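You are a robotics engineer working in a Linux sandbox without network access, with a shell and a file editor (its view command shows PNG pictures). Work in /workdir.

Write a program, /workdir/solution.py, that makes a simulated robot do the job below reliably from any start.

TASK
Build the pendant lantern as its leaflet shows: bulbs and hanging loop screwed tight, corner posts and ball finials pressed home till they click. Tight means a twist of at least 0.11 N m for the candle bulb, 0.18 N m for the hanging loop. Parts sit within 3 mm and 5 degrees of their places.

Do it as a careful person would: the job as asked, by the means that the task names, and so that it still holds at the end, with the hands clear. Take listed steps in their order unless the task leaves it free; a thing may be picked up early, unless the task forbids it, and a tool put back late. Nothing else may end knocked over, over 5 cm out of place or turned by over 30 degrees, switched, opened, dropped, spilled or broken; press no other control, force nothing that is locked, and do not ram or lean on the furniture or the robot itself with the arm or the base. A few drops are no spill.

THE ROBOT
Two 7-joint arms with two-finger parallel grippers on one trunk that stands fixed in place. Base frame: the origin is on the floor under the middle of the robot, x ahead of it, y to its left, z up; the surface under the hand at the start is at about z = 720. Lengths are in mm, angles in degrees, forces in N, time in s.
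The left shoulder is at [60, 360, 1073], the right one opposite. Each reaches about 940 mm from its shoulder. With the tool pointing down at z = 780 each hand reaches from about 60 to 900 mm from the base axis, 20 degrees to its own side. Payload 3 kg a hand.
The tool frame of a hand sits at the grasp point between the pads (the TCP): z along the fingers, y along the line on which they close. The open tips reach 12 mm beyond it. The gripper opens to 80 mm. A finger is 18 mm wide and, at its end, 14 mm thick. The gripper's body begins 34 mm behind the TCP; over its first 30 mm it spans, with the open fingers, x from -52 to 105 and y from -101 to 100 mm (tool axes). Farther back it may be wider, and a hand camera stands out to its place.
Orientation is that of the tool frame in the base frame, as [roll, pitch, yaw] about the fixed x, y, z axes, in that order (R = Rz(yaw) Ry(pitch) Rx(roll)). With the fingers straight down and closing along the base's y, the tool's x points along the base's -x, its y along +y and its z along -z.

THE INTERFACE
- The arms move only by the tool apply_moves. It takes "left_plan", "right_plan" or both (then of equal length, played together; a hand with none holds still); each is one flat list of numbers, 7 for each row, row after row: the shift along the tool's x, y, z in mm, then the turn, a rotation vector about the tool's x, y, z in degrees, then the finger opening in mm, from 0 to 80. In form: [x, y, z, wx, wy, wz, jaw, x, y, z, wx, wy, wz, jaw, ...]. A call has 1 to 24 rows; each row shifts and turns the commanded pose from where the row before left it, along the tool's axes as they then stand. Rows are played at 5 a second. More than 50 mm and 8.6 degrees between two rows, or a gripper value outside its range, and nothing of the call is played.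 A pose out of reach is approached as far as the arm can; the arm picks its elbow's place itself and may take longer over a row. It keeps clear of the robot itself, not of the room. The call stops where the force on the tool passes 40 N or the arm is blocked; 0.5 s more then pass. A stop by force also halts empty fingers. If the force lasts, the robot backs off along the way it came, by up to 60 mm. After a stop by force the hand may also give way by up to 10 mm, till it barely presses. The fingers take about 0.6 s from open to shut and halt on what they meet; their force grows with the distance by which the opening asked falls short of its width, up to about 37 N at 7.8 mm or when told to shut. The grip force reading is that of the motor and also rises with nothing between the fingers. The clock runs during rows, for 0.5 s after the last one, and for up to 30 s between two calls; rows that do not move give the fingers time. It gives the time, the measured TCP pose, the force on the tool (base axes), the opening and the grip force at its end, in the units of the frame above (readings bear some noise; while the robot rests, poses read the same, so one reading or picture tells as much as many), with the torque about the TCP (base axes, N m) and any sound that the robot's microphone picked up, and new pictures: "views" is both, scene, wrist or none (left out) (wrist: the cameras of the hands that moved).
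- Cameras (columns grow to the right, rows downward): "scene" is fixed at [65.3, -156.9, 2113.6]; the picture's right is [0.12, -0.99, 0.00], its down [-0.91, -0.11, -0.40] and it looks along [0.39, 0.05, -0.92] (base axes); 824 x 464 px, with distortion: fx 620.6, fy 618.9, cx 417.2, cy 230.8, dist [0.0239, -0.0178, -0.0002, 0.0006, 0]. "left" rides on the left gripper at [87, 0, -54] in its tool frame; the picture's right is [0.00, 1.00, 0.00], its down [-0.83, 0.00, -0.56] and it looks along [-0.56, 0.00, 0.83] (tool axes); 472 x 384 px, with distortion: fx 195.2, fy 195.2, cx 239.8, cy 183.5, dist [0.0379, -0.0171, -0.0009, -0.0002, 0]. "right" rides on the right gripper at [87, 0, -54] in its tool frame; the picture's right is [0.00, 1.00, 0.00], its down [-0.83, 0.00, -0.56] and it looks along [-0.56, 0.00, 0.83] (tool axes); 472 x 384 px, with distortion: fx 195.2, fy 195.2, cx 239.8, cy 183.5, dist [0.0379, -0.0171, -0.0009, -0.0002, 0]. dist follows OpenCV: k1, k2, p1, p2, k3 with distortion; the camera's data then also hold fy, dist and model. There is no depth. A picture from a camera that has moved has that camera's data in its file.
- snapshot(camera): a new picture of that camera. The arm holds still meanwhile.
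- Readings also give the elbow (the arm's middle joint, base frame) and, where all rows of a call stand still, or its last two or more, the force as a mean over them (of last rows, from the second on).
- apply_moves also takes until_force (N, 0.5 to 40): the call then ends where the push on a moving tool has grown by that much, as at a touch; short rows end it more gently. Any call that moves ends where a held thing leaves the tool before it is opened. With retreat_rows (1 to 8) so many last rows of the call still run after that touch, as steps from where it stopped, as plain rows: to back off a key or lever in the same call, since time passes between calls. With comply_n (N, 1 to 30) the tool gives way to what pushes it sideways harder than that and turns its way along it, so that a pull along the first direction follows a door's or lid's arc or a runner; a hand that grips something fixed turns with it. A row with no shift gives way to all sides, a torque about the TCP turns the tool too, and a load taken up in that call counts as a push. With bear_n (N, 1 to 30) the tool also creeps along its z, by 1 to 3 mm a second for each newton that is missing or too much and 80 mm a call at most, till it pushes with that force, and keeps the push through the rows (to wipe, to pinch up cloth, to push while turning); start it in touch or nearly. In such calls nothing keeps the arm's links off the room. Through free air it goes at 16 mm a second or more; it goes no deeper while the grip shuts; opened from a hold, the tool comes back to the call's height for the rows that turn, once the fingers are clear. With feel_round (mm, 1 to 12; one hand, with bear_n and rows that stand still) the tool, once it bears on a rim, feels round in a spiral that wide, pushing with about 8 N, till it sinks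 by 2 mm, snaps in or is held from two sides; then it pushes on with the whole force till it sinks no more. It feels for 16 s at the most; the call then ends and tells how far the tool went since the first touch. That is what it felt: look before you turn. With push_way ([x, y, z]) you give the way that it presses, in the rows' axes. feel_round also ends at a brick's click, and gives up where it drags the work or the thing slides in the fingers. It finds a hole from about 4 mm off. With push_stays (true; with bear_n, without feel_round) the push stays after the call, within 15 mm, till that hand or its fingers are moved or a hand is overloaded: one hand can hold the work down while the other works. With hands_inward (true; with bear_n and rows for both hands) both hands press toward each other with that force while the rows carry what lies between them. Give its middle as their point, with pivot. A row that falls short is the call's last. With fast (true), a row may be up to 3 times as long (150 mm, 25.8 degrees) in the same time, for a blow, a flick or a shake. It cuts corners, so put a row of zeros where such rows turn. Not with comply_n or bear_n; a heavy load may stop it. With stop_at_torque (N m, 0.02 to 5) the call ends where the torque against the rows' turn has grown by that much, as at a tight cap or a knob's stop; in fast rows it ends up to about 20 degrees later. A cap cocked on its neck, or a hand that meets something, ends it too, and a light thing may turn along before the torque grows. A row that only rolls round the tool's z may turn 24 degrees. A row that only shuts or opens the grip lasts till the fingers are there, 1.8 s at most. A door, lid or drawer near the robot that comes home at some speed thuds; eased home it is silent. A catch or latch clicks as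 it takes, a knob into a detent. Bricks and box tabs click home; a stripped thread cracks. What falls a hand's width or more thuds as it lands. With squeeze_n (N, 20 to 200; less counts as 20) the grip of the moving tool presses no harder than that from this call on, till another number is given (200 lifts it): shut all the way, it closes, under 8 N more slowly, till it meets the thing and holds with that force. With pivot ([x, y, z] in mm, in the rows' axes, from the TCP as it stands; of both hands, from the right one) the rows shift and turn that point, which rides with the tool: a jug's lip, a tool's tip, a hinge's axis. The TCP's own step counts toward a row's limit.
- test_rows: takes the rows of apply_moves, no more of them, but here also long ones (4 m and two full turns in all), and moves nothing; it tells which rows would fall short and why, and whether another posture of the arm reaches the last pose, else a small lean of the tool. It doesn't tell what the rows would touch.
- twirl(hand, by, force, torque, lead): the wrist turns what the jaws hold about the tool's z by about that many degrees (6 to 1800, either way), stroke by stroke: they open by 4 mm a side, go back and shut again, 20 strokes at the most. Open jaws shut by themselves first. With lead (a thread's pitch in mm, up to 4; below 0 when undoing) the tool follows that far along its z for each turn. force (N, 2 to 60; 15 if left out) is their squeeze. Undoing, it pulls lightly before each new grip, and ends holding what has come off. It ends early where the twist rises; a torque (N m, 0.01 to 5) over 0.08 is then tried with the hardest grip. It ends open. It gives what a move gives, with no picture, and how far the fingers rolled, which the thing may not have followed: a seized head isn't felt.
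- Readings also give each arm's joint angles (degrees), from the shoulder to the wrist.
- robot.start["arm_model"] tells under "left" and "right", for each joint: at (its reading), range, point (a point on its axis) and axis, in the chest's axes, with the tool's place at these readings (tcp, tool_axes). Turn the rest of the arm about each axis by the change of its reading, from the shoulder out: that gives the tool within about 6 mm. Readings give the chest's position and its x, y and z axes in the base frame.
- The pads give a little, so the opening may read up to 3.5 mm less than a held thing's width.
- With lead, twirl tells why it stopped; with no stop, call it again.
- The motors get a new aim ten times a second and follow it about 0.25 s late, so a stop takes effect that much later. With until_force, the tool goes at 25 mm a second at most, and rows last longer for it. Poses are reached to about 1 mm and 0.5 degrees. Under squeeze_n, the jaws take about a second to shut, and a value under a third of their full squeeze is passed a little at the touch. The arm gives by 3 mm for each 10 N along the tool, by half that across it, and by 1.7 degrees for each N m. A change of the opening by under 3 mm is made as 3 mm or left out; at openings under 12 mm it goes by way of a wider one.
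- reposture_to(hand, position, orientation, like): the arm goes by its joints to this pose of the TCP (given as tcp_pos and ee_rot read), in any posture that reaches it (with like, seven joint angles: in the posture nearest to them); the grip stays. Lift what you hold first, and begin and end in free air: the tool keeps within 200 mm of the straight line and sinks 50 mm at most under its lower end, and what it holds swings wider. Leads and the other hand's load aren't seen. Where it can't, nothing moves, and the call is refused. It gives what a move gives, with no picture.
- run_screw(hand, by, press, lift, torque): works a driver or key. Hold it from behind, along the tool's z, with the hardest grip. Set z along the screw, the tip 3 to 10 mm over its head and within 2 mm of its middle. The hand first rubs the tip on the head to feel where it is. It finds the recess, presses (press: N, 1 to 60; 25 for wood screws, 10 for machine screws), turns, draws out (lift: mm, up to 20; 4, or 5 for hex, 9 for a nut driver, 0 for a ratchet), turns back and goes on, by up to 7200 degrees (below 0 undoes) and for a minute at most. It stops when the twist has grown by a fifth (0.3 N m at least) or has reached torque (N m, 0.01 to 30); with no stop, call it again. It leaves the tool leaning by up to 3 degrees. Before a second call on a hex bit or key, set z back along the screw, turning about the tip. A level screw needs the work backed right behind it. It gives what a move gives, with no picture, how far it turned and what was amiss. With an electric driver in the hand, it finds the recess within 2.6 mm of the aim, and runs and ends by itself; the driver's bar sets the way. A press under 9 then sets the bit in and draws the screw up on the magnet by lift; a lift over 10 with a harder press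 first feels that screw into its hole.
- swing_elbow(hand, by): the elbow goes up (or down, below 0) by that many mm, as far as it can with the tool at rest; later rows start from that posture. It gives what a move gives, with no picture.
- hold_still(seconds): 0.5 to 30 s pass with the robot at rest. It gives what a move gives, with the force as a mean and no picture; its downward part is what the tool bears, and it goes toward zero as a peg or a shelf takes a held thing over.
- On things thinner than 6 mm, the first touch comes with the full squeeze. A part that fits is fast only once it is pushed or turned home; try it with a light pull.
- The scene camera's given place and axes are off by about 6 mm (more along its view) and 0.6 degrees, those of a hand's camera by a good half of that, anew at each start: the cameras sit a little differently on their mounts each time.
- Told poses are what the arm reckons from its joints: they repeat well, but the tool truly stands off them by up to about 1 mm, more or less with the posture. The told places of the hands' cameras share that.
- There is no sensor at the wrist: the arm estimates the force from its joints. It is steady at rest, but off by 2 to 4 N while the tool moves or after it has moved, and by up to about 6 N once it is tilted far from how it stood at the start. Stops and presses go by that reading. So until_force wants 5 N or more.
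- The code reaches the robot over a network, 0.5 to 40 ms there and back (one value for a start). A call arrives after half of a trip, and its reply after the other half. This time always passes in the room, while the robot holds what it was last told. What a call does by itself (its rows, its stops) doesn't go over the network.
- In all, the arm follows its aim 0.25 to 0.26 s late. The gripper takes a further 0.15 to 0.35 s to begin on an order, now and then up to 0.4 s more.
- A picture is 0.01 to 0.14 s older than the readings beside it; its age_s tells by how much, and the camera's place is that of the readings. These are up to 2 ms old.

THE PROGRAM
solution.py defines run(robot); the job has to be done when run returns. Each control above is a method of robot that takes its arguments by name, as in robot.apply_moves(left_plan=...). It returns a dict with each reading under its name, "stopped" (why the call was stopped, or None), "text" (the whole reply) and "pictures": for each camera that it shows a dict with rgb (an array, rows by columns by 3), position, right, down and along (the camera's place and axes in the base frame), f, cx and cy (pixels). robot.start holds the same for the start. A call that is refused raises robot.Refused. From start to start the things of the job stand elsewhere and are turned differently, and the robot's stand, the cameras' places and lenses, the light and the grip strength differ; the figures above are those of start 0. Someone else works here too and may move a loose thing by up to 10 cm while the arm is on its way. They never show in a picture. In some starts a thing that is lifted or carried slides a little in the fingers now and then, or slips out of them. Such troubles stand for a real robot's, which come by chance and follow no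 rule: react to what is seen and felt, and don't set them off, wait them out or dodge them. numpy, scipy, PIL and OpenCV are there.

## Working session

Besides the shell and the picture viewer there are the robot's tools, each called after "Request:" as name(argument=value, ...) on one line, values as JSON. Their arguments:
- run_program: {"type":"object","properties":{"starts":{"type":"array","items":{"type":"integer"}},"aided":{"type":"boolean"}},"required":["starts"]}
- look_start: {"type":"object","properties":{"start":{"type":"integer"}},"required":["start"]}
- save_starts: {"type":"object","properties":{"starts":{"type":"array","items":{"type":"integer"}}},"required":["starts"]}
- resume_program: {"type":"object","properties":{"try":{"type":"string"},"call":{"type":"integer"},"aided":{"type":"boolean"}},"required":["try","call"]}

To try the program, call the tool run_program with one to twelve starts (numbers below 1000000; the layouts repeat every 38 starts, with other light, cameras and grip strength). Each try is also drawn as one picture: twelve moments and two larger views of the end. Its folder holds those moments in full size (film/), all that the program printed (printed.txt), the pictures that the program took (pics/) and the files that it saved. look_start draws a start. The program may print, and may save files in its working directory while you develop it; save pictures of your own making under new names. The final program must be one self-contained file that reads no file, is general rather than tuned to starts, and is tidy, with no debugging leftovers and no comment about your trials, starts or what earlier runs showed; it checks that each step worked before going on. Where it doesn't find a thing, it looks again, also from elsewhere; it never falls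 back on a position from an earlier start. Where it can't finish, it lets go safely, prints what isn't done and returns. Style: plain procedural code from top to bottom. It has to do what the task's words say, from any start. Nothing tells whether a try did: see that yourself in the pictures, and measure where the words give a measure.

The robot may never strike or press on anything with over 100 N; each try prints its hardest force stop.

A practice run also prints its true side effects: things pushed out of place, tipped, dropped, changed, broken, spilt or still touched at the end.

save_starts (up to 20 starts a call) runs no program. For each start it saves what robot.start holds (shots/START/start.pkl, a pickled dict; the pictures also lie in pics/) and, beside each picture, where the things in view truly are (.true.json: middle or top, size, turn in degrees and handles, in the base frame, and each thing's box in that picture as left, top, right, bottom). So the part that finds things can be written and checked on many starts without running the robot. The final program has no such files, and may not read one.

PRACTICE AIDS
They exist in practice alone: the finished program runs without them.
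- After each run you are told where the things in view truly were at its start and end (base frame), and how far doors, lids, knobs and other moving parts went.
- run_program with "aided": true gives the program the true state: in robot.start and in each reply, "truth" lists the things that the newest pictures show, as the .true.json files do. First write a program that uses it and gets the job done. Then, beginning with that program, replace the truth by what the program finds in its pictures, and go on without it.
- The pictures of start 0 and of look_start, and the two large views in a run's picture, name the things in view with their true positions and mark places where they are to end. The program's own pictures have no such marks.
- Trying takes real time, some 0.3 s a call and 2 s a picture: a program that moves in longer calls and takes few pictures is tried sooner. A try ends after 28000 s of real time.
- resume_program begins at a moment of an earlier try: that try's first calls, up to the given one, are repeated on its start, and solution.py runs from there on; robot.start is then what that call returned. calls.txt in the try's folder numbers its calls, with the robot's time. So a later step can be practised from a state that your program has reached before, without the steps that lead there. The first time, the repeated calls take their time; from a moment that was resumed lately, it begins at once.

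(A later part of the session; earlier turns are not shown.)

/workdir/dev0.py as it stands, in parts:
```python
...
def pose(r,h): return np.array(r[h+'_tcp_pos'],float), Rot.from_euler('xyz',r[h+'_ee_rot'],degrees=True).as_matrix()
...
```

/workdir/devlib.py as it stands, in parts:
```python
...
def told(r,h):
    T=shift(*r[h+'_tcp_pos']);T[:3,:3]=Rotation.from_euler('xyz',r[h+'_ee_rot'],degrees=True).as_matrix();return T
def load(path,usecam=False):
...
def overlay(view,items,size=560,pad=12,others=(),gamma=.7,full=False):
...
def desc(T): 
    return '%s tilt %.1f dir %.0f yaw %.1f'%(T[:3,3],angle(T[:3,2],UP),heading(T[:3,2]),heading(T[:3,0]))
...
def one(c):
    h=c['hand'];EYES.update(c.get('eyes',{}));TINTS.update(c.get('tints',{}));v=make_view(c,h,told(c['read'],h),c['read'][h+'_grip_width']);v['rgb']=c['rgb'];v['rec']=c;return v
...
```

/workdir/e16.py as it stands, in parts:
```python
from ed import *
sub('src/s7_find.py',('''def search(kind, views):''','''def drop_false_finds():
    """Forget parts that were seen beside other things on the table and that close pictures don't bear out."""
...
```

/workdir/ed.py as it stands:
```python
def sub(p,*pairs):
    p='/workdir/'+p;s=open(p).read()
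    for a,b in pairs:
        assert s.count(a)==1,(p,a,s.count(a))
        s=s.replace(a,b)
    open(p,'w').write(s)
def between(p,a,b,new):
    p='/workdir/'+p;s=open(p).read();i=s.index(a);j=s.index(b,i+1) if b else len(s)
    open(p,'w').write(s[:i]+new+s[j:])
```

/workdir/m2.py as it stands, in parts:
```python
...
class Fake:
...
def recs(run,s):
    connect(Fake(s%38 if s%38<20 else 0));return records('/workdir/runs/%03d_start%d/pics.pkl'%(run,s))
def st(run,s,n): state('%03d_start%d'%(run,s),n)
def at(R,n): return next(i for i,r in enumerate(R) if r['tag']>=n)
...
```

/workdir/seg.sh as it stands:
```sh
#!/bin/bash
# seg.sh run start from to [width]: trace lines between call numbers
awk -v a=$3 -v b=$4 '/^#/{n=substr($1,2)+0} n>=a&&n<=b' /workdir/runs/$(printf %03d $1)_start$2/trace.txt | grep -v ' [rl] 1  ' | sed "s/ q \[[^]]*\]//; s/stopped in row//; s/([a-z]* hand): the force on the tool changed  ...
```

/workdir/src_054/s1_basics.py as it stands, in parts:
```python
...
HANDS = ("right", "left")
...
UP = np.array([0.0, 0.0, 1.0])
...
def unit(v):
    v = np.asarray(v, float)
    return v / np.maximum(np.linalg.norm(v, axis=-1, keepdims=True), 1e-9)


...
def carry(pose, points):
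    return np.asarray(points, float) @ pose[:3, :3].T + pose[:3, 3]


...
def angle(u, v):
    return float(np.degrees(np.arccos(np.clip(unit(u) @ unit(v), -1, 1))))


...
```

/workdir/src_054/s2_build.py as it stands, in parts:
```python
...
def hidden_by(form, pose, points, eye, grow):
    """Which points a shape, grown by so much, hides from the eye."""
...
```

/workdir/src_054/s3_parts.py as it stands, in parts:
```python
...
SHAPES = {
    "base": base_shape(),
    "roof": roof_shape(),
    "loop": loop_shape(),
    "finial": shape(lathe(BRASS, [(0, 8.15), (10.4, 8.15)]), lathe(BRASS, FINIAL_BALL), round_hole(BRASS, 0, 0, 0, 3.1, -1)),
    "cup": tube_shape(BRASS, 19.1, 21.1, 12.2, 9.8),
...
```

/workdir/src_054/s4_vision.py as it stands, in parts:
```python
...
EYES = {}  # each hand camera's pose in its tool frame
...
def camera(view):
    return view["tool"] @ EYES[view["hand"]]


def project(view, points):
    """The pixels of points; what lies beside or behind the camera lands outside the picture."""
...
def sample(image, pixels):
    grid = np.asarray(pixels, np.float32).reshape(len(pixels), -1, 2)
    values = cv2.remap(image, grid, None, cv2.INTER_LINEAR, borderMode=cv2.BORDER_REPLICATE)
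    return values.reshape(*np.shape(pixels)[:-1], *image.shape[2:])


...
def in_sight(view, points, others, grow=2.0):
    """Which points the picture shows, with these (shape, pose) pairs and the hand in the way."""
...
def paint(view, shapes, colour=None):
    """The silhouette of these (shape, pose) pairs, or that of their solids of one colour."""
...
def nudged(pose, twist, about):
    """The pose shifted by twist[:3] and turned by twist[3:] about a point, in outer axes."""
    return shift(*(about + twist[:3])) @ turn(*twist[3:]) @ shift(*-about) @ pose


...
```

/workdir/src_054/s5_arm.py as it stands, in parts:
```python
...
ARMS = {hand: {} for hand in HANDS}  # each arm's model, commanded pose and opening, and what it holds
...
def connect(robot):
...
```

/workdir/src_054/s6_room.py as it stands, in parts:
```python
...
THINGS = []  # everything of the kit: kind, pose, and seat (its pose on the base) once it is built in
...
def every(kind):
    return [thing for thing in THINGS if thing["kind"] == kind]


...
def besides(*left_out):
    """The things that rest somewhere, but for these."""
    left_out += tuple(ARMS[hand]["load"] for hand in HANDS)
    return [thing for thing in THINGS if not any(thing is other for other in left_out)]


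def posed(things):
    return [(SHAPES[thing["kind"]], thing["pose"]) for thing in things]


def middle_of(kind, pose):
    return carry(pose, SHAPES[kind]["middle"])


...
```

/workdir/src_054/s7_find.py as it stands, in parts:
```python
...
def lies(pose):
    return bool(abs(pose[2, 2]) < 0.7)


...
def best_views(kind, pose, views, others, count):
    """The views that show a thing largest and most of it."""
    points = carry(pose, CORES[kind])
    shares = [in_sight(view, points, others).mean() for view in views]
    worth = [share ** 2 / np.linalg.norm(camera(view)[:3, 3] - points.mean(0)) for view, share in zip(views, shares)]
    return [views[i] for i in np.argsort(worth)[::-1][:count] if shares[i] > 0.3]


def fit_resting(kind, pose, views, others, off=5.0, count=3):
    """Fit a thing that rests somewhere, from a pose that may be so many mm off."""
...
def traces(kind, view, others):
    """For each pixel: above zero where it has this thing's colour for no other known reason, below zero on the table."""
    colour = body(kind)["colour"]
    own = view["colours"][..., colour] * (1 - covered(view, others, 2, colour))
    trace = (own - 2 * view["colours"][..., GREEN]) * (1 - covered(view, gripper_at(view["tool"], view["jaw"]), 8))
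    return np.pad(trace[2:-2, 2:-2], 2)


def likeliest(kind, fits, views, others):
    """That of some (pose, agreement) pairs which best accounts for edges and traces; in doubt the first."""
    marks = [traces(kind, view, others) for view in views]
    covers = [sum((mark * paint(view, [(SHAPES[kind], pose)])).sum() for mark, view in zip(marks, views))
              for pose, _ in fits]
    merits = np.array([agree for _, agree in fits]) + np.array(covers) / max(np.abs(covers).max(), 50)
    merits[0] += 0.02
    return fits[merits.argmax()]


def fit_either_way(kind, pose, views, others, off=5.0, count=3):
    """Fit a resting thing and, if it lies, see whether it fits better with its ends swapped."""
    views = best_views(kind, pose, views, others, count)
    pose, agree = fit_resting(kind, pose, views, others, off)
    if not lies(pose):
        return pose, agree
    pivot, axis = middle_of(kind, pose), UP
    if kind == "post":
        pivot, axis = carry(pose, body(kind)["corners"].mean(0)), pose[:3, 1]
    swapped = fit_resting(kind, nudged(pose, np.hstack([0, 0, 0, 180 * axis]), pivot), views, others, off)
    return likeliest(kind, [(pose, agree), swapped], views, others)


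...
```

```bash
cd /workdir && cat > z3.py <<'E'
exec(open("m2.py").read())
note=lambda *a:None
R=recs(54,235); st(54,235,68); E0=dict(EYES)
views=[one(r) for r in R[:12]]; EYES.update(E0)
b=every('bulb')[0]; others=posed(besides(b))
vs=best_views('bulb',b['pose'],views,others,3)
p,a=fit_resting('bulb',b['pose'],vs,others,5)
q,c=fit_resting('bulb',nudged(p,np.hstack([0,0,0,0,0,180]),middle_of('bulb',p)),vs,others,5)
print(desc(p),a,desc(q),c)
def cover(pose,vs): return [float((traces('bulb',v,others)*paint(v,[(SHAPES['bulb'],pose)])).sum()) for v in vs]
print(cover(p,vs),cover(q,vs))
v=one(R[at(R,313)]); EYES.update(E0)
p2,a=fit_resting('bulb',p,[v],others,4);q2,c=fit_resting('bulb',q,[v],others,4)
print(desc(p2),a,desc(q2),c,cover(p2,[v]),cover(q2,[v]))
ims=[]
for P,PP in ((p,p2),(q,q2)):
    row=[overlay(w,[(SHAPES['bulb'],P)],size=300,others=others) for w in vs]+[overlay(v,[(SHAPES['bulb'],PP)],size=300,others=others)]
    ims.append(np.hstack(row))
row=[]
for w in vs+[v]:
    c=project(w,middle_of('bulb',p)); r=45 if w is not v else 80
    t=traces('bulb',w,others); im=np.clip(128+100*t,0,255).astype(np.uint8)
    s=150/r;M=np.array([[s,0,150-c[0]*s],[0,s,150-c[1]*s]])
    row.append(cv2.cvtColor(cv2.warpAffine(im,M,(300,300)),cv2.COLOR_GRAY2BGR))
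ims.append(np.hstack(row))
cv2.imwrite('v/a.png',np.vstack(ims))
E
python3 z3.py
```

```text
[ 663.53 -342.94  730.54] tilt 83.5 dir -145 yaw -55.0 0.8377358490566038 [ 591.61 -393.63  740.38] tilt 96.6 dir 35 yaw 125.3 0.8071895424836601
[465.9009094238281, 502.06182861328125, 355.7955322265625] [456.8348388671875, 479.4501953125, 348.3518371582031]
[ 660.74 -344.91  730.31] tilt 83.2 dir -145 yaw -55.0 0.6307692307692307 [ 591.57 -393.72  740.72] tilt 97.1 dir 35 yaw 125.4 0.7471264367816092 [2598.61865234375] [2518.312744140625]
```

View /workdir/v/a.png

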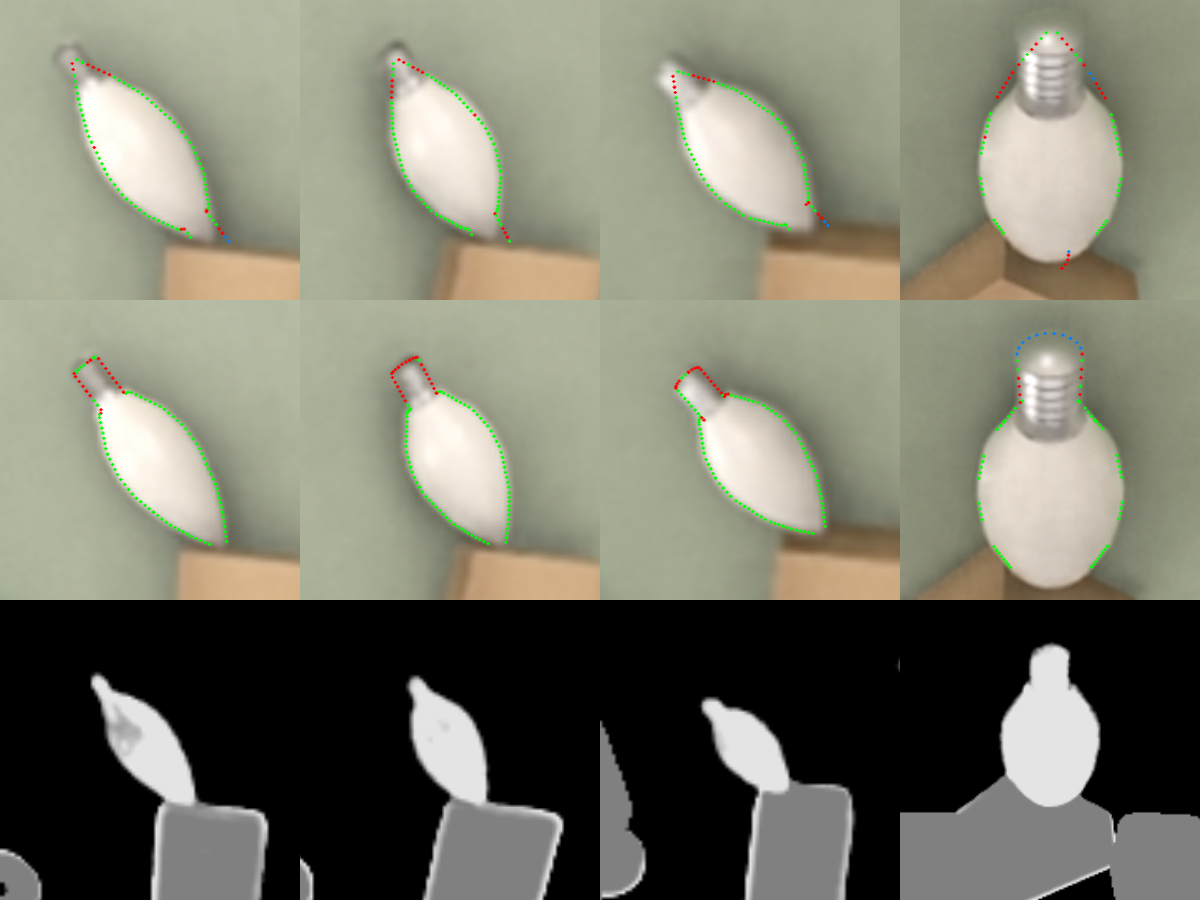

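```bash
cd /workdir && ls runs | sed 's/_.*//' | uniq -c | tail -12; ls runs/*/pics.pkl | wc -l; df -h . | tail -1; cat > z4.py <<'E'
# collect bulb cases: (label, views, pose, others)
exec(open("m2.py").read())
import sys
note=lambda *a:None
out=[]
for d in sorted(glob.glob('runs/05[0-4]_start*'))+sorted(glob.glob('runs/049_start*')):
    if not os.path.exists(d+'/pics.pkl'): continue
    run,s=int(d[5:8]),int(d.split('start')[1])
    R=recs(run,s)
    if len(R)<22 or R[0]['who'][-1]!='scan': continue
    first=next((r for r in R if r['who'][-1]=='take'),None)
    if first is None: continue
    slim=lambda r:{k:v for k,v in r.items() if k not in('things','truth')}
    out.append(('survey',run,s,0,[dict(slim(r),eyes=first['eyes'],tints=first['tints']) for r in R[:12]],first['things']))
    for r in R:
        if r['who'][-1]=='take':
            h=r['hand'];T=told(r['read'],h)
            t=min((t for t in r['things'] if t['seat'] is None),key=lambda t:np.linalg.norm(middle_of(t['kind'],t['pose'])-T[:3,3]+45*UP))
            if t['kind']=='bulb' and lies(t['pose']): out.append(('take',run,s,r['tag'],[slim(r)],r['things']))
pickle.dump(out,open('bulbs.pkl','wb'));print(len(out),sum(o[0]=='survey' for o in out))
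E
python3 z4.py
```

```text
     12 043
      1 044
      1 045
      1 046
      1 047
      1 048
     12 049
     12 050
     12 051
      1 052
     12 053
     12 054
73
/dev/vda        252G  9.5G   72G  12% /
165 36
```

```bash
cd /workdir && cat > z5.py <<'E'
exec(open("m2.py").read())
note=lambda *a:None
connect(Fake(0))
C=pickle.load(open('bulbs.pkl','rb'))
res=[]
for lab,run,s,tag,RR,things in C:
    THINGS[:]=things
    for h in HANDS: ARMS[h]['load']=None
    views=[one(r) for r in RR]
    bs=[b for b in every('bulb') if b['seat'] is None and lies(b['pose'])]
    if lab=='take': bs=[min(bs,key=lambda t:np.linalg.norm(middle_of('bulb',t['pose'])-views[0]['tool'][:3,3]))]
    for b in bs:
        others=posed(besides(b)); vs=best_views('bulb',b['pose'],views,others,3)
        if not vs: continue
        p,a=fit_resting('bulb',b['pose'],vs,others,4)
        q,c=fit_resting('bulb',nudged(p,np.hstack([0,0,0,0,0,180]),middle_of('bulb',p)),vs,others,4)
        res.append(dict(lab=lab,run=run,s=s,tag=tag,p=p,q=q,a=a,c=c,others=[(t['kind'],t['pose']) for t in besides(b)],eyes=dict(EYES),
            views=[{k:(v[k].astype(np.float16) if k in('colours','tones') else v[k]) for k in v if k!='rec'} for v in vs]))
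pickle.dump(res,open('bulbs2.pkl','wb'));print(len(res))
E
time python3 z5.py; ls -la bulbs2.pkl
```

```text
237
-rw-r--r-- 1 agent agent 1485966293 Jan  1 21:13 bulbs2.pkl
real	0m24.289s
user	0m22.115s
sys	0m1.634s
```

```bash
cd /workdir && cat > z6.py <<'E'
exec(open("m2.py").read())
note=lambda *a:None
connect(Fake(0))
res=pickle.load(open('bulbs2.pkl','rb'))
def feats(pose,vs,others):
    out=[]
    for v in vs:
        eye=camera(v)[:3,3]
        zs=np.linspace(5,17,13)
        pts=carry(pose,zs[:,None]*UP)
        side=eye-pts; side=unit(side-np.outer(side@pose[:3,2],pose[:3,2]))
        pts=pts+4.5*side
        belly=carry(pose,np.linspace(32,52,9)[:,None]*UP)
        seen=in_sight(v,pts,others)&~hidden_by(SHAPES['bulb'],pose,pts+1.5*side,eye,-0.4)
        if seen.sum()<5: continue
        t=sample(v['tones'],project(v,pts[seen])); g=np.median(sample(v['tones'],project(v,belly)),axis=0)
        out.append([1-t[:,0].mean()/g[0], np.abs(np.diff(t[:,0])).mean()/g[0], g[1]/g[0]-(t[:,1]/t[:,0]).mean(), (t[:,2]/t[:,0]).mean()-g[2]/g[0]])
    return np.mean(out,axis=0) if out else np.full(4,np.nan)
rows=[]
for r in res:
    EYES.update(r['eyes']); others=[(SHAPES[k],p) for k,p in r['others']]
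    vs=[{k:(v[k].astype(np.float32) if k in('colours','tones') else v[k]) for k in v} for v in r['views']]
    marks=[traces('bulb',v,others) for v in vs]
    cov=[sum((m*paint(v,[(SHAPES['bulb'],P)])).sum() for m,v in zip(marks,vs)) for P in (r['p'],r['q'])]
    fp,fq=feats(r['p'],vs,others),feats(r['q'],vs,others)
    rows.append((r['lab'],r['run'],r['s'],r['tag'],angle(r['p'][:3,2],UP),angle(r['q'][:3,2],UP),r['a'],r['c'],(cov[0]-cov[1])/max(cov),fp,fq))
pickle.dump(rows,open('bulbs3.pkl','wb'))
for lab in('survey','take'):
    X=[x for x in rows if x[0]==lab]
    print(lab,len(X))
    for name,f in (('merit',lambda x:x[6]-x[7]+x[8]),('tiltp',lambda x:x[4]),('tiltq',lambda x:x[5]),('dark',lambda x:x[9][0]-x[10][0]),('rough',lambda x:x[9][1]-x[10][1]),('red',lambda x:x[9][2]-x[10][2]),('blue',lambda x:x[9][3]-x[10][3])):
        a=np.array([f(x) for x in X]);print(' ',name,'nan',np.isnan(a).sum(),np.round(np.nanpercentile(a,[0,2,5,10,25,50,75,95,100]),3).tolist())
np.set_printoptions(precision=3)
for x in sorted(rows,key=lambda x:x[6]-x[7]+x[8])[:22]: print(x[:4],'tilt %.0f %.0f agree %.2f %.2f cov %.2f'%x[4:9],x[9],x[10])
E
time python3 z6.py
```

```text
survey 108
  merit nan 0 [-0.947, -0.053, 0.014, 0.058, 0.156, 0.241, 0.277, 0.332, 0.37]
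  tiltp nan 0 [83.544, 84.566, 88.126, 92.934, 95.776, 96.828, 97.373, 98.622, 104.554]
  tiltq nan 0 [83.303, 83.616, 84.131, 84.562, 85.354, 86.615, 88.536, 93.803, 96.676]
  dark nan 0 [-0.512, -0.201, -0.152, -0.123, -0.049, 0.06, 0.167, 0.249, 0.294]
  rough nan 0 [-0.02, -0.019, -0.013, -0.01, -0.005, -0.0, 0.011, 0.022, 0.03]
  red nan 0 [-0.248, -0.134, -0.123, -0.1, -0.078, -0.042, -0.003, 0.054, 0.115]
  blue nan 0 [-0.072, -0.034, 0.004, 0.019, 0.027, 0.044, 0.062, 0.094, 0.106]
take 129
  merit nan 0 [-0.257, 0.068, 0.404, 0.438, 0.495, 0.547, 0.583, 0.661, 0.765]
  tiltp nan 0 [76.667, 84.261, 90.992, 96.712, 97.537, 97.763, 98.047, 98.594, 99.417]
  tiltq nan 0 [77.351, 80.68, 89.707, 90.337, 92.118, 93.424, 94.334, 98.016, 99.689]
  dark nan 1 [-0.59, -0.335, -0.273, -0.243, -0.027, 0.167, 0.318, 0.468, 0.612]
  rough nan 1 [-0.134, -0.033, 0.005, 0.02, 0.029, 0.047, 0.068, 0.107, 0.205]
  red nan 1 [-0.189, -0.166, -0.136, -0.085, -0.003, 0.028, 0.054, 0.085, 0.125]
  blue nan 1 [-0.096, 0.003, 0.014, 0.021, 0.028, 0.04, 0.055, 0.118, 0.163]
('survey', 53, 257, 0) tilt 105 94 agree 0.34 0.80 cov -0.49 [ 0.178  0.014  0.005 -0.019] [0.318 0.026 0.037 0.003]
('take', 53, 264, 243) tilt 77 97 agree 0.60 0.86 cov 0.00 [nan nan nan nan] [0.26  0.119 0.068 0.04 ]
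('take', 54, 229, 301) tilt 77 96 agree 0.54 0.67 cov -0.02 [0.079 0.003 0.    0.   ] [0.308 0.137 0.034 0.043]
('survey', 54, 234, 0) tilt 92 91 agree 0.84 0.87 cov -0.04 [ 0.318  0.044  0.049 -0.005] [ 0.241  0.022  0.023 -0.006]
('survey', 54, 236, 0) tilt 93 87 agree 0.85 0.86 cov -0.05 [ 0.289  0.032  0.063 -0.01 ] [ 0.375  0.024 -0.012 -0.048]
('survey', 51, 142, 0) tilt 90 90 agree 0.83 0.87 cov 0.00 [0.287 0.024 0.021 0.008] [ 0.295  0.012 -0.032 -0.026]
('take', 54, 235, 313) tilt 83 96 agree 0.65 0.70 cov 0.05 [ 0.242  0.058 -0.108 -0.043] [0.243 0.091 0.06  0.053]
('survey', 54, 240, 0) tilt 97 86 agree 0.75 0.67 cov -0.08 [ 0.36   0.03   0.033 -0.001] [ 0.111  0.031 -0.043 -0.023]
('survey', 53, 264, 0) tilt 85 97 agree 0.83 0.79 cov -0.04 [ 0.222  0.024  0.12  -0.045] [0.199 0.037 0.047 0.021]
('survey', 54, 234, 0) tilt 88 91 agree 0.86 0.82 cov -0.01 [0.297 0.028 0.036 0.015] [ 0.228  0.022 -0.011 -0.008]
('survey', 54, 229, 0) tilt 84 95 agree 0.62 0.65 cov 0.06 [ 0.249  0.036 -0.03  -0.034] [0.245 0.038 0.016 0.003]
('survey', 51, 143, 0) tilt 95 95 agree 0.00 0.00 cov 0.04 [0.003 0.002 0.006 0.001] [-0.024  0.003 -0.011  0.   ]
('survey', 51, 123, 0) tilt 99 83 agree 0.81 0.81 cov 0.04 [0.15  0.038 0.024 0.027] [ 0.372  0.041  0.082 -0.067]
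('survey', 54, 230, 0) tilt 97 86 agree 0.79 0.74 cov 0.00 [0.164 0.025 0.046 0.021] [ 0.365  0.039  0.026 -0.073]
('survey', 54, 235, 0) tilt 84 97 agree 0.84 0.81 cov 0.03 [ 0.432  0.035 -0.109 -0.055] [0.211 0.023 0.03  0.017]
('survey', 51, 137, 0) tilt 98 84 agree 0.78 0.80 cov 0.09 [0.212 0.034 0.046 0.024] [ 0.303  0.032  0.179 -0.074]
('survey', 54, 237, 0) tilt 99 86 agree 0.79 0.75 cov 0.04 [0.185 0.04  0.024 0.029] [ 0.384  0.046  0.074 -0.073]
('survey', 51, 201, 0) tilt 97 84 agree 0.75 0.75 cov 0.10 [0.13  0.043 0.043 0.026] [ 0.252  0.03   0.138 -0.052]
('survey', 53, 258, 0) tilt 97 86 agree 0.71 0.55 cov -0.06 [0.311 0.026 0.024 0.01 ] [ 0.248  0.033 -0.091 -0.035]
('survey', 53, 258, 0) tilt 98 87 agree 0.82 0.72 cov 0.00 [0.262 0.017 0.013 0.019] [ 0.226  0.037  0.035 -0.02 ]
('survey', 53, 259, 0) tilt 97 91 agree 0.80 0.77 cov 0.08 [0.269 0.026 0.023 0.007] [ 0.376  0.033  0.104 -0.054]
('survey', 51, 138, 0) tilt 99 86 agree 0.70 0.53 cov -0.05 [0.29  0.04  0.011 0.012] [ 0.262  0.052 -0.046 -0.019]
real	0m6.136s
user	0m4.300s
sys	0m1.564s
```

```bash
cd /workdir && cat > z7.py <<'E'
exec(open("m2.py").read())
note=lambda *a:None
connect(Fake(0))
rows=pickle.load(open('bulbs3.pkl','rb'));res=pickle.load(open('bulbs2.pkl','rb'))
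np.set_printoptions(precision=3)
ims=[]
idx=sorted(range(len(rows)),key=lambda i:np.nan_to_num(rows[i][9][3]-rows[i][10][3],nan=-1))[:20]
for i in idx:
    x=rows[i];r=res[i]
    print(len(ims),x[:4],'tilt %.0f %.0f agree %.2f %.2f cov %.2f'%x[4:9],x[9],x[10])
    EYES.update(r['eyes']);v={k:(w.astype(np.float32) if k in('colours','tones') else w) for k,w in r['views'][0].items()}
    a,b=project(v,carry(r['p'],[(0,0,0),(0,0,85)]));c=(a+b)/2;rad=max(np.linalg.norm(a-b)*.7,25)
    s=120/rad;M=np.array([[s,0,120-c[0]*s],[0,s,120-c[1]*s]])
    im=cv2.warpAffine(v['rgb'][:,:,::-1].copy(),M,(240,240),flags=cv2.INTER_CUBIC)
    cv2.circle(im,tuple((a*s+M[:,2]).astype(int).tolist()),3,(0,0,255),-1);cv2.putText(im,str(len(ims)),(3,15),0,.5,(0,0,255),1);ims.append(im)
cv2.imwrite('v/a.png',np.vstack([np.hstack(ims[i:i+5]) for i in range(0,20,5)]))
E
python3 z7.py
```

```text
0 ('take', 53, 264, 243) tilt 77 97 agree 0.60 0.86 cov 0.00 [nan nan nan nan] [0.26  0.119 0.068 0.04 ]
1 ('take', 54, 235, 313) tilt 83 96 agree 0.65 0.70 cov 0.05 [ 0.242  0.058 -0.108 -0.043] [0.243 0.091 0.06  0.053]
2 ('survey', 54, 235, 0) tilt 84 97 agree 0.84 0.81 cov 0.03 [ 0.432  0.035 -0.109 -0.055] [0.211 0.023 0.03  0.017]
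3 ('survey', 53, 264, 0) tilt 85 97 agree 0.83 0.79 cov -0.04 [ 0.222  0.024  0.12  -0.045] [0.199 0.037 0.047 0.021]
4 ('take', 54, 229, 301) tilt 77 96 agree 0.54 0.67 cov -0.02 [0.079 0.003 0.    0.   ] [0.308 0.137 0.034 0.043]
5 ('survey', 54, 229, 0) tilt 84 95 agree 0.62 0.65 cov 0.06 [ 0.249  0.036 -0.03  -0.034] [0.245 0.038 0.016 0.003]
6 ('survey', 53, 257, 0) tilt 105 94 agree 0.34 0.80 cov -0.49 [ 0.178  0.014  0.005 -0.019] [0.318 0.026 0.037 0.003]
7 ('survey', 51, 143, 0) tilt 95 95 agree 0.00 0.00 cov 0.04 [0.003 0.002 0.006 0.001] [-0.024  0.003 -0.011  0.   ]
8 ('survey', 54, 234, 0) tilt 92 91 agree 0.84 0.87 cov -0.04 [ 0.318  0.044  0.049 -0.005] [ 0.241  0.022  0.023 -0.006]
9 ('take', 53, 250, 379) tilt 98 94 agree 0.92 0.47 cov 0.10 [0.354 0.047 0.072 0.005] [-0.075  0.009  0.015  0.003]
10 ('take', 51, 135, 292) tilt 99 95 agree 0.86 0.43 cov 0.13 [ 0.308  0.061 -0.009  0.005] [-0.082  0.009  0.013  0.   ]
11 ('take', 51, 201, 372) tilt 97 96 agree 0.86 0.46 cov 0.11 [0.334 0.061 0.03  0.008] [-0.213  0.012  0.004  0.002]
12 ('survey', 53, 264, 0) tilt 95 85 agree 0.88 0.75 cov 0.09 [0.347 0.038 0.003 0.003] [ 0.107  0.033  0.022 -0.006]
13 ('take', 54, 228, 370) tilt 98 94 agree 0.87 0.40 cov 0.10 [0.384 0.036 0.023 0.02 ] [-0.228  0.006  0.025  0.009]
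14 ('survey', 51, 163, 0) tilt 97 85 agree 0.84 0.73 cov 0.05 [ 0.326  0.032  0.041 -0.002] [ 0.168  0.019  0.014 -0.015]
15 ('take', 54, 234, 245) tilt 91 78 agree 0.96 0.60 cov 0.09 [0.318 0.04  0.026 0.022] [0.205 0.074 0.023 0.008]
16 ('take', 54, 228, 358) tilt 99 90 agree 0.93 0.42 cov 0.16 [ 0.373  0.038 -0.015  0.017] [-0.092  0.008  0.002  0.003]
17 ('survey', 51, 125, 0) tilt 95 90 agree 0.85 0.72 cov 0.06 [0.286 0.019 0.043 0.006] [ 0.086  0.011 -0.012 -0.009]
18 ('survey', 51, 201, 0) tilt 95 89 agree 0.89 0.73 cov 0.09 [0.28  0.043 0.031 0.005] [ 0.102  0.013 -0.015 -0.01 ]
19 ('take', 51, 137, 295) tilt 98 93 agree 0.95 0.47 cov 0.11 [0.264 0.036 0.031 0.026] [-0.214  0.008  0.013  0.01 ]
```

View /workdir/v/a.png

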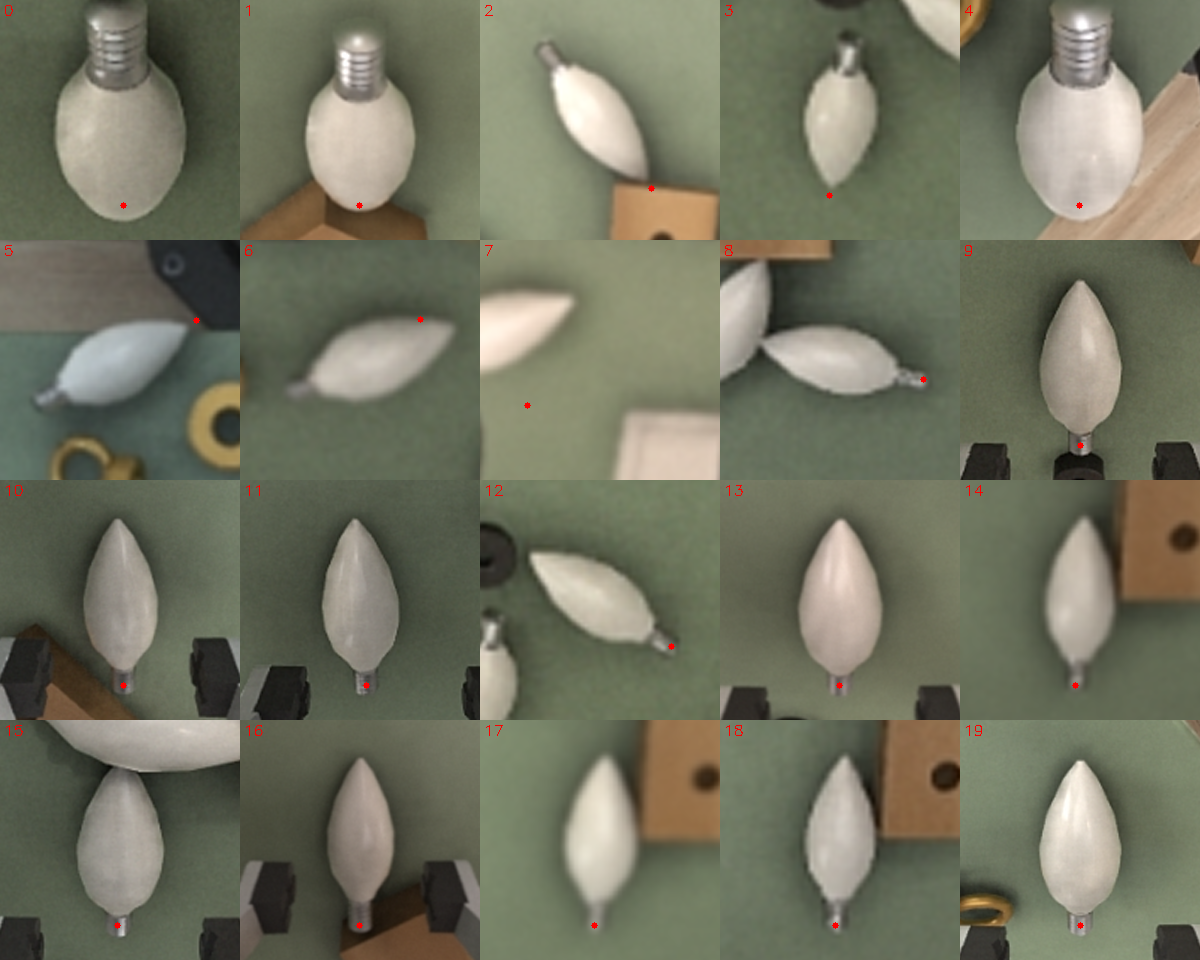

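```bash
cd /workdir && cat > z8.py <<'E'
from ed import *
sub('src/s7_find.py',
('''def likeliest(kind, fits, views, others):
    """That of some (pose, agreement) pairs which best accounts for edges and traces; in doubt the first."""
''','''def cap_mark(pose, view, others):
    """How much bluer than its glass a bulb looks where its metal cap should be."""
    cap, glass = (carry(pose, np.outer(np.linspace(*heights, 12), UP)) for heights in ((3, 15), (32, 52)))
    seen = in_sight(view, cap, others) & in_sight(view, glass, others)
    if seen.sum() < 5:
        return 0.0
    light, _, blue = sample(view["tones"], project(view, np.array([cap[seen], glass[seen]]))).mean(1).T
    return float(np.clip(np.subtract(*blue / (light + 1)), -0.06, 0.06))


def likeliest(kind, fits, views, others, bonus=0.0):
    """That of some (pose, agreement) pairs which best accounts for edges and traces; in doubt the first."""
'''),
('''    merits = np.array([agree for _, agree in fits]) + np.array(covers) / max(np.abs(covers).max(), 50)
''','''    merits = np.array([agree for _, agree in fits]) + np.array(covers) / max(np.abs(covers).max(), 50) + bonus
'''),
('''    return likeliest(kind, [(pose, agree), swapped], views, others)
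''','''    caps = [np.mean([cap_mark(at, view, others) for view in views]) for at in (pose, swapped[0])] if kind == "bulb" else 0
    return likeliest(kind, [(pose, agree), swapped], views, others, 5 * np.array(caps))
'''))
E
python3 z8.py; cat > z9.py <<'E'
exec(open("m2.py").read())
note=lambda *a:None
connect(Fake(0))
res=pickle.load(open('bulbs2.pkl','rb'));rows=pickle.load(open('bulbs3.pkl','rb'))
out=[]
for r,x in zip(res,rows):
    EYES.update(r['eyes']); others=[(SHAPES[k],p) for k,p in r['others']]
    vs=[{k:(v[k].astype(np.float32) if k in('colours','tones') else v[k]) for k in v} for v in r['views']]
    c=[np.mean([cap_mark(P,v,others) for v in vs]) for P in (r['p'],r['q'])]
    m=x[6]-x[7]+x[8]
    out.append((m+5*(c[0]-c[1]),m,c,x[:4]))
for o in sorted(out,key=lambda o:o[0])[:24]: print('%.2f was %.2f'%o[:2],np.round(o[2],3).tolist(),o[3])
print(np.percentile([o[2][0]-o[2][1] for o in out],[3,5,10,25,50,75]).round(3).tolist())
E
python3 z9.py
```

```text
-1.01 was -0.95 [-0.016, -0.003] ('survey', 53, 257, 0)
-0.45 was -0.26 [0.001, 0.041] ('take', 53, 264, 243)
-0.37 was -0.14 [-0.0, 0.047] ('take', 54, 229, 301)
-0.28 was 0.01 [-0.027, 0.03] ('survey', 53, 264, 0)
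-0.26 was -0.01 [-0.002, 0.047] ('take', 54, 235, 313)
-0.21 was 0.06 [-0.035, 0.018] ('survey', 54, 235, 0)
-0.13 was 0.03 [-0.032, -0.0] ('survey', 54, 229, 0)
-0.09 was -0.08 [-0.008, -0.006] ('survey', 54, 234, 0)
0.03 was -0.04 [0.008, -0.006] ('survey', 51, 142, 0)
0.04 was 0.04 [0.001, 0.001] ('survey', 51, 143, 0)
0.05 was -0.06 [-0.01, -0.032] ('survey', 54, 236, 0)
0.10 was 0.00 [-0.004, -0.024] ('survey', 54, 240, 0)
0.11 was 0.03 [0.012, -0.005] ('survey', 54, 234, 0)
0.27 was 0.15 [-0.001, -0.024] ('survey', 51, 163, 0)
0.27 was 0.12 [0.01, -0.02] ('survey', 51, 138, 0)
0.29 was 0.19 [0.004, -0.015] ('survey', 51, 125, 0)
0.29 was 0.11 [0.018, -0.018] ('survey', 53, 258, 0)
0.29 was 0.23 [0.001, -0.012] ('survey', 53, 264, 0)
0.30 was 0.11 [0.005, -0.033] ('survey', 53, 258, 0)
0.32 was 0.15 [0.001, -0.033] ('survey', 54, 233, 0)
0.33 was 0.20 [0.007, -0.019] ('survey', 53, 239, 0)
0.34 was 0.13 [0.042, -0.001] ('take', 53, 259, 252)
0.35 was 0.24 [-0.01, -0.031] ('survey', 54, 233, 0)
0.35 was 0.30 [0.004, -0.006] ('take', 54, 233, 235)
[-0.012, -0.007, 0.0, 0.016, 0.032, 0.05]
```

```bash
cd /workdir && rm bulbs.pkl bulbs2.pkl; grep -n "SETBACK\|^PLAN bulb" runs/054_start240/trace.txt | cut -c1-200; ./seg.sh 54 240 335 425 170 | grep -v "fit base" | head -120
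```

```text
347:PLAN bulb right [ 485.7 -135.6  740.2] tilt 96.6 dir 109 yaw -161.4 pick [108.6  41.6  -0. ] to [699.    6.8 802.5] [100.7 -55.    0. ]
432:PLAN bulb left [ 459.9 -272.   740.8] tilt 97.2 dir -163 yaw -72.9 pick [17.1 -7.2 -0. ] to [650.5 -35.1 802.5] [-124.3   90.     0. ]
585:SETBACK the bulb does not go onto its place ['build', 'build_in', 'bring', 'transfer', 'insert']
638:PLAN bulb left [ 468.3 -288.1  740.3] tilt 96.2 dir -167 yaw -77.2 pick [12.8 -6.2 -0. ] to [650.5 -35.5 802.5] [-154.4   90.    -0. ]
725:PLAN bulb right [ 639.7 -407.6  730.8] tilt 83.8 dir -52 yaw 37.7 pick [127.7  -8.8  -0.2] to [639.   27.2 802.5] [130.4  75.   -0. ]
933:SETBACK the post slipped out of the fingers ['build', 'build_in', 'bring', 'transfer', 'insert', 'check_load', 'travel', 'make_way', 'go_if_clear', 'play']
#336 t699 l 1 uf10.0} [650. -36.5 857.3] [-124.5 87.6 0.9] F [-3.7 2.6 8.6] w 29.4 32.9 
#337 t700 l 7 uf7.0} [650.6 -35.5 857.1] [-124.4 87.7 0.7] F [-2.6 5.5 2.8] w 29.4 33.0 4 FORCE 
#339 t702 l 2 uf10.0} [650.2 -35.9 857.1] [-124.3 88. 0.8] F [-0.8 6.7 7.5] w 29.4 33.0 
#340 t703 l 7 uf7.0} [649.8 -36.8 857.4] [-124.4 87.7 0.7] F [-0.7 5.3 2.6] w 29.4 33.1 4 FORCE 
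#342 t704 l 1 uf10.0} [648.7 -36.5 857.3] [-124.5 87.7 1.] F [-0.2 4.8 7.3] w 29.4 33.0 
#343 t706 l 7 uf7.0} [648.7 -36.5 857.3] [-124.4 87.8 1.] F [-1.8 6.2 3.2] w 29.4 33.3 4 FORCE 
#345 t707 l 1 uf10.0} [649.3 -37. 857.3] [-124.4 87.7 -0.] F [-3.9 6. 10.6] w 29.4 33.2 
#346 t708 l 7 uf7.0} [649.4 -37. 857.3] [-124.4 87.6 0.1] F [-1.5 6.2 2.5] w 29.4 33.1 4 FORCE 
#348 t710 l 1 uf10.0} [649. -36.7 857.4] [-124.5 87.7 0.7] F [-3.6 6.6 8.1] w 29.4 33.2 
#349 t711 l 7 uf7.0} [649. -36.6 857.4] [-124.5 87.7 0.5] F [-3.3 6.7 2.] w 29.4 33.0 4 FORCE 
#351 t713 l 1 uf10.0} [649.5 -36.6 857.3] [-124.3 87.6 0.4] F [-5. 5.3 9.] w 29.4 32.5 
#352 t714 l 7 uf7.0} [650.4 -36.6 857.1] [-124.4 87.7 0.5] F [-2.3 5.5 1.5] w 29.4 32.6 4 FORCE 
 PECKS bulb 7 False
#354 t716 l 2 [649.6 -36.1 865.9] [-124.5 87.6 0.6] F [-1.8 5.2 1.] w 29.4 33.1 
#355 t718 l 9 [648.6 44.9 886.7] [-124.3 87.7 0.6] F [-2.8 5.4 3.3] w 29.4 33.7 
#357 look 71
 fit bulb fitted moved [-0.2 -0.6 -1.] [-1. -0.2 0.] agree 0.66 
 fit bulb fitted moved [0.5 0.4 -2.9] [1.4 -0.4 -0.1] agree 0.60 
#358 t725 l 24 [640.4 -26.6 887.] [-124.2 79.2 0.9] F [-3.4 3.5 0.1] w 29.4 32.9 
#359 t726 l 4 [649.7 -35.8 868.7] [-124. 86.5 0.9] F [-5.1 4.2 1.2] w 29.4 33.0 
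#361 look 72
 SIGHT base 26 1.00
#362 t728 l 3 uf7.0} [650.5 -36.1 860.5] [-124.1 86.5 0.9] F [-2.9 3.1 2.3] w 29.4 32.9 
#364 look 73
 SIGHT base 49 1.00
#365 t730 l 2 uf7.0} [650.3 -35.9 857.2] [-124.6 86.5 0.9] F [-2.9 3.5 2.3] w 29.4 33.3 
#366 t730 l 1 uf10.0} [650.4 -36. 857.2] [-124.5 86.5 0.9] F [-3.3 3.7 4.3] w 29.4 33.3 
#367 t732 l 7 uf7.0} [650.5 -36. 857.2] [-124.5 86.5 0.9] F [-2.9 3.1 2.2] w 29.4 33.6 4 FORCE 
#369 t733 l 1 uf10.0} [650.8 -34.9 857.] [-124.6 86.8 0.8] F [-5.1 1. 7.] w 29.4 33.0 
#370 t734 l 7 uf7.0} [651.1 -34.9 857.] [-124.5 86.8 0.7] F [-4.2 3.2 2.8] w 29.4 33.4 4 FORCE 
#372 t736 l 2 uf10.0} [649.6 -35.8 857.3] [-124.4 87. 0.7] F [-1.9 4. 6.9] w 29.4 32.9 
#373 t737 l 7 uf7.0} [649.7 -35.9 857.3] [-124.4 87.1 0.7] F [-2.6 3.6 2.1] w 29.4 32.6 4 FORCE 
#375 t739 l 1 uf10.0} [648.8 -36. 857.4] [-124.4 86.6 0.7] F [-3. 4.3 6.6] w 29.4 33.1 
#376 t740 l 7 uf7.0} [648.8 -36. 857.4] [-124.4 86.6 0.6] F [-2.9 4.3 3.5] w 29.4 33.4 4 FORCE 
#378 t742 l 1 uf10.0} [651. -36.2 856.9] [-124.8 86.6 1.1] F [-3.5 4.7 6.3] w 29.4 32.7 
#379 t743 l 7 uf7.0} [651.2 -36. 856.8] [-124.9 86.6 1.1] F [-2.1 3. 2.3] w 29.4 33.0 4 FORCE 
#381 t744 l 2 uf10.0} [648.3 -35.9 857.5] [-124.4 86.6 0.7] F [-0.9 2.9 4.3] w 29.4 32.7 
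#382 t746 l 7 uf7.0} [648.3 -35.9 857.5] [-124.4 86.5 0.6] F [-2.2 3.6 3.] w 29.4 33.2 3 FORCE 
#384 t747 l 2 uf10.0} [650.7 -36. 857.] [-124.4 86.6 0.6] F [-1.5 4.9 7.] w 29.4 33.4 
#385 t748 l 7 uf7.0} [651. -35.9 857.] [-124.4 86.6 0.6] F [-1.4 5.7 3.3] w 29.4 32.3 4 FORCE 
#387 t750 l 2 uf10.0} [651.8 -33.9 856.8] [-124.4 87. 1.2] F [-1.3 4.7 3.9] w 29.4 32.9 
#388 t751 l 7 uf7.0} [651.9 -33.8 856.8] [-124.4 87. 1.1] F [-1.5 5.3 1.9] w 29.4 33.5 3 FORCE 
#390 t753 l 2 uf10.0} [649.3 -37.4 857.5] [-124.8 87. 0.9] F [-0.2 7.3 5.9] w 29.4 32.7 
#391 t754 l 7 uf7.0} [649.2 -37.7 857.5] [-124.7 87. 0.8] F [-1.8 5.5 2.2] w 29.4 32.4 4 FORCE 
#393 t756 l 2 uf10.0} [649.6 -34.3 857.3] [-124.7 86.3 0.9] F [-3.7 2.8 4.8] w 29.4 33.3 
#394 t757 l 7 uf7.0} [649.8 -34. 857.3] [-124.7 86.5 0.7] F [-3.7 4.4 2.5] w 29.4 33.2 4 FORCE 
#396 t759 l 2 uf10.0} [649.6 -36.7 857.4] [-124.7 86.8 0.7] F [-2.8 6.6 6.4] w 29.4 33.3 
#397 t760 l 7 uf7.0} [649.6 -36.9 857.4] [-124.5 86.9 0.6] F [-3.8 4.7 2.6] w 29.4 32.9 4 FORCE 
#399 t762 l 2 uf10.0} [652.3 -36.3 856.8] [-124.6 86.3 0.6] F [-3.9 5.2 5.5] w 29.4 32.9 
#400 t763 l 7 uf7.0} [652.6 -35.9 856.7] [-124.5 86.2 0.7] F [-2.7 4.6 1.8] w 29.4 33.3 4 FORCE 
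#402 t765 l 2 uf10.0} [647.8 -36.6 857.2] [-124.4 87. 0.9] F [-1.6 6.7 3.9] w 29.4 33.4 
#403 t766 l 7 uf7.0} [647.8 -36.7 857.2] [-124.4 87.2 0.8] F [-2.3 6.1 2.1] w 29.4 33.1 3 FORCE 
#405 t768 l 2 uf10.0} [647.5 -34.3 857.9] [-124.5 86.6 0.9] F [-2.5 3.9 4.2] w 29.4 33.3 
#406 t769 l 7 uf7.0} [648.3 -34.2 857.5] [-124.4 86.7 0.7] F [-3. 4.5 1.5] w 29.4 32.9 5 FORCE 
#408 t771 l 2 uf10.0} [651.3 -36.6 857.] [-124.4 86.4 0.6] F [-4.5 5.6 5.7] w 29.4 32.8 
#409 t772 l 7 uf7.0} [651.3 -36.5 857.] [-124.2 86.5 0.7] F [-3.7 5. 1.6] w 29.4 33.3 4 FORCE 
#411 t773 l 1 uf10.0} [652. -37.5 857.1] [-124.8 86.4 0.7] F [-5.2 4.7 7.] w 29.4 33.4 
#412 t775 l 7 uf7.0} [652.8 -37.4 857.2] [-124.8 86.5 0.8] F [-2.9 4.8 2.2] w 29.4 33.1 4 FORCE 
#414 t776 l 3 uf10.0} [647.8 -35.4 857.6] [-124.8 86.6 1.1] F [-1.4 3.8 4.5] w 29.4 33.1 
#415 t778 l 7 uf7.0} [647.6 -35.4 857.6] [-124.8 86.6 1.1] F [-3.7 4.4 1.] w 29.4 32.8 4 FORCE 
#417 t779 l 1 uf10.0} [647.2 -34.1 857.6] [-124.1 86.9 0.8] F [-6.3 4.7 7.1] w 29.4 32.8 
#418 t781 l 7 uf7.0} [647.3 -34. 857.6] [-124.1 86.9 0.7] F [-5.8 5.1 2.5] w 29.4 33.4 4 FORCE 
#420 t782 l 3 uf10.0} [652. -36.9 857.1] [-124.6 87. 0.7] F [-2.9 7.4 6.7] w 29.4 33.3 
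#421 t784 l 7 uf7.0} [652.4 -36.7 857.] [-124.7 86.9 0.8] F [-1.2 5.9 3.1] w 29.4 32.5 4 FORCE 
 PECKS bulb 19 False
#423 t785 l 2 [652.2 -36.9 867.4] [-124.7 86.9 0.7] F [-3.1 4.5 1.4] w 29.4 33.0 
SETBACK the bulb does not go onto its place ['build', 'build_in', 'bring', 'transfer', 'insert']
#424 t787 r 4 jaw [379.1 -558.6 1080.2] [-30. -0.2 0.] F [-0.7 -2.4 0.] w 47.6 0.0 
#425 t788 l 6 uf15.0} [652. -37.3 897.8] [-124.7 86.9 0.7] F [-3. 4.1 2.2] w 29.4 33.0 
```

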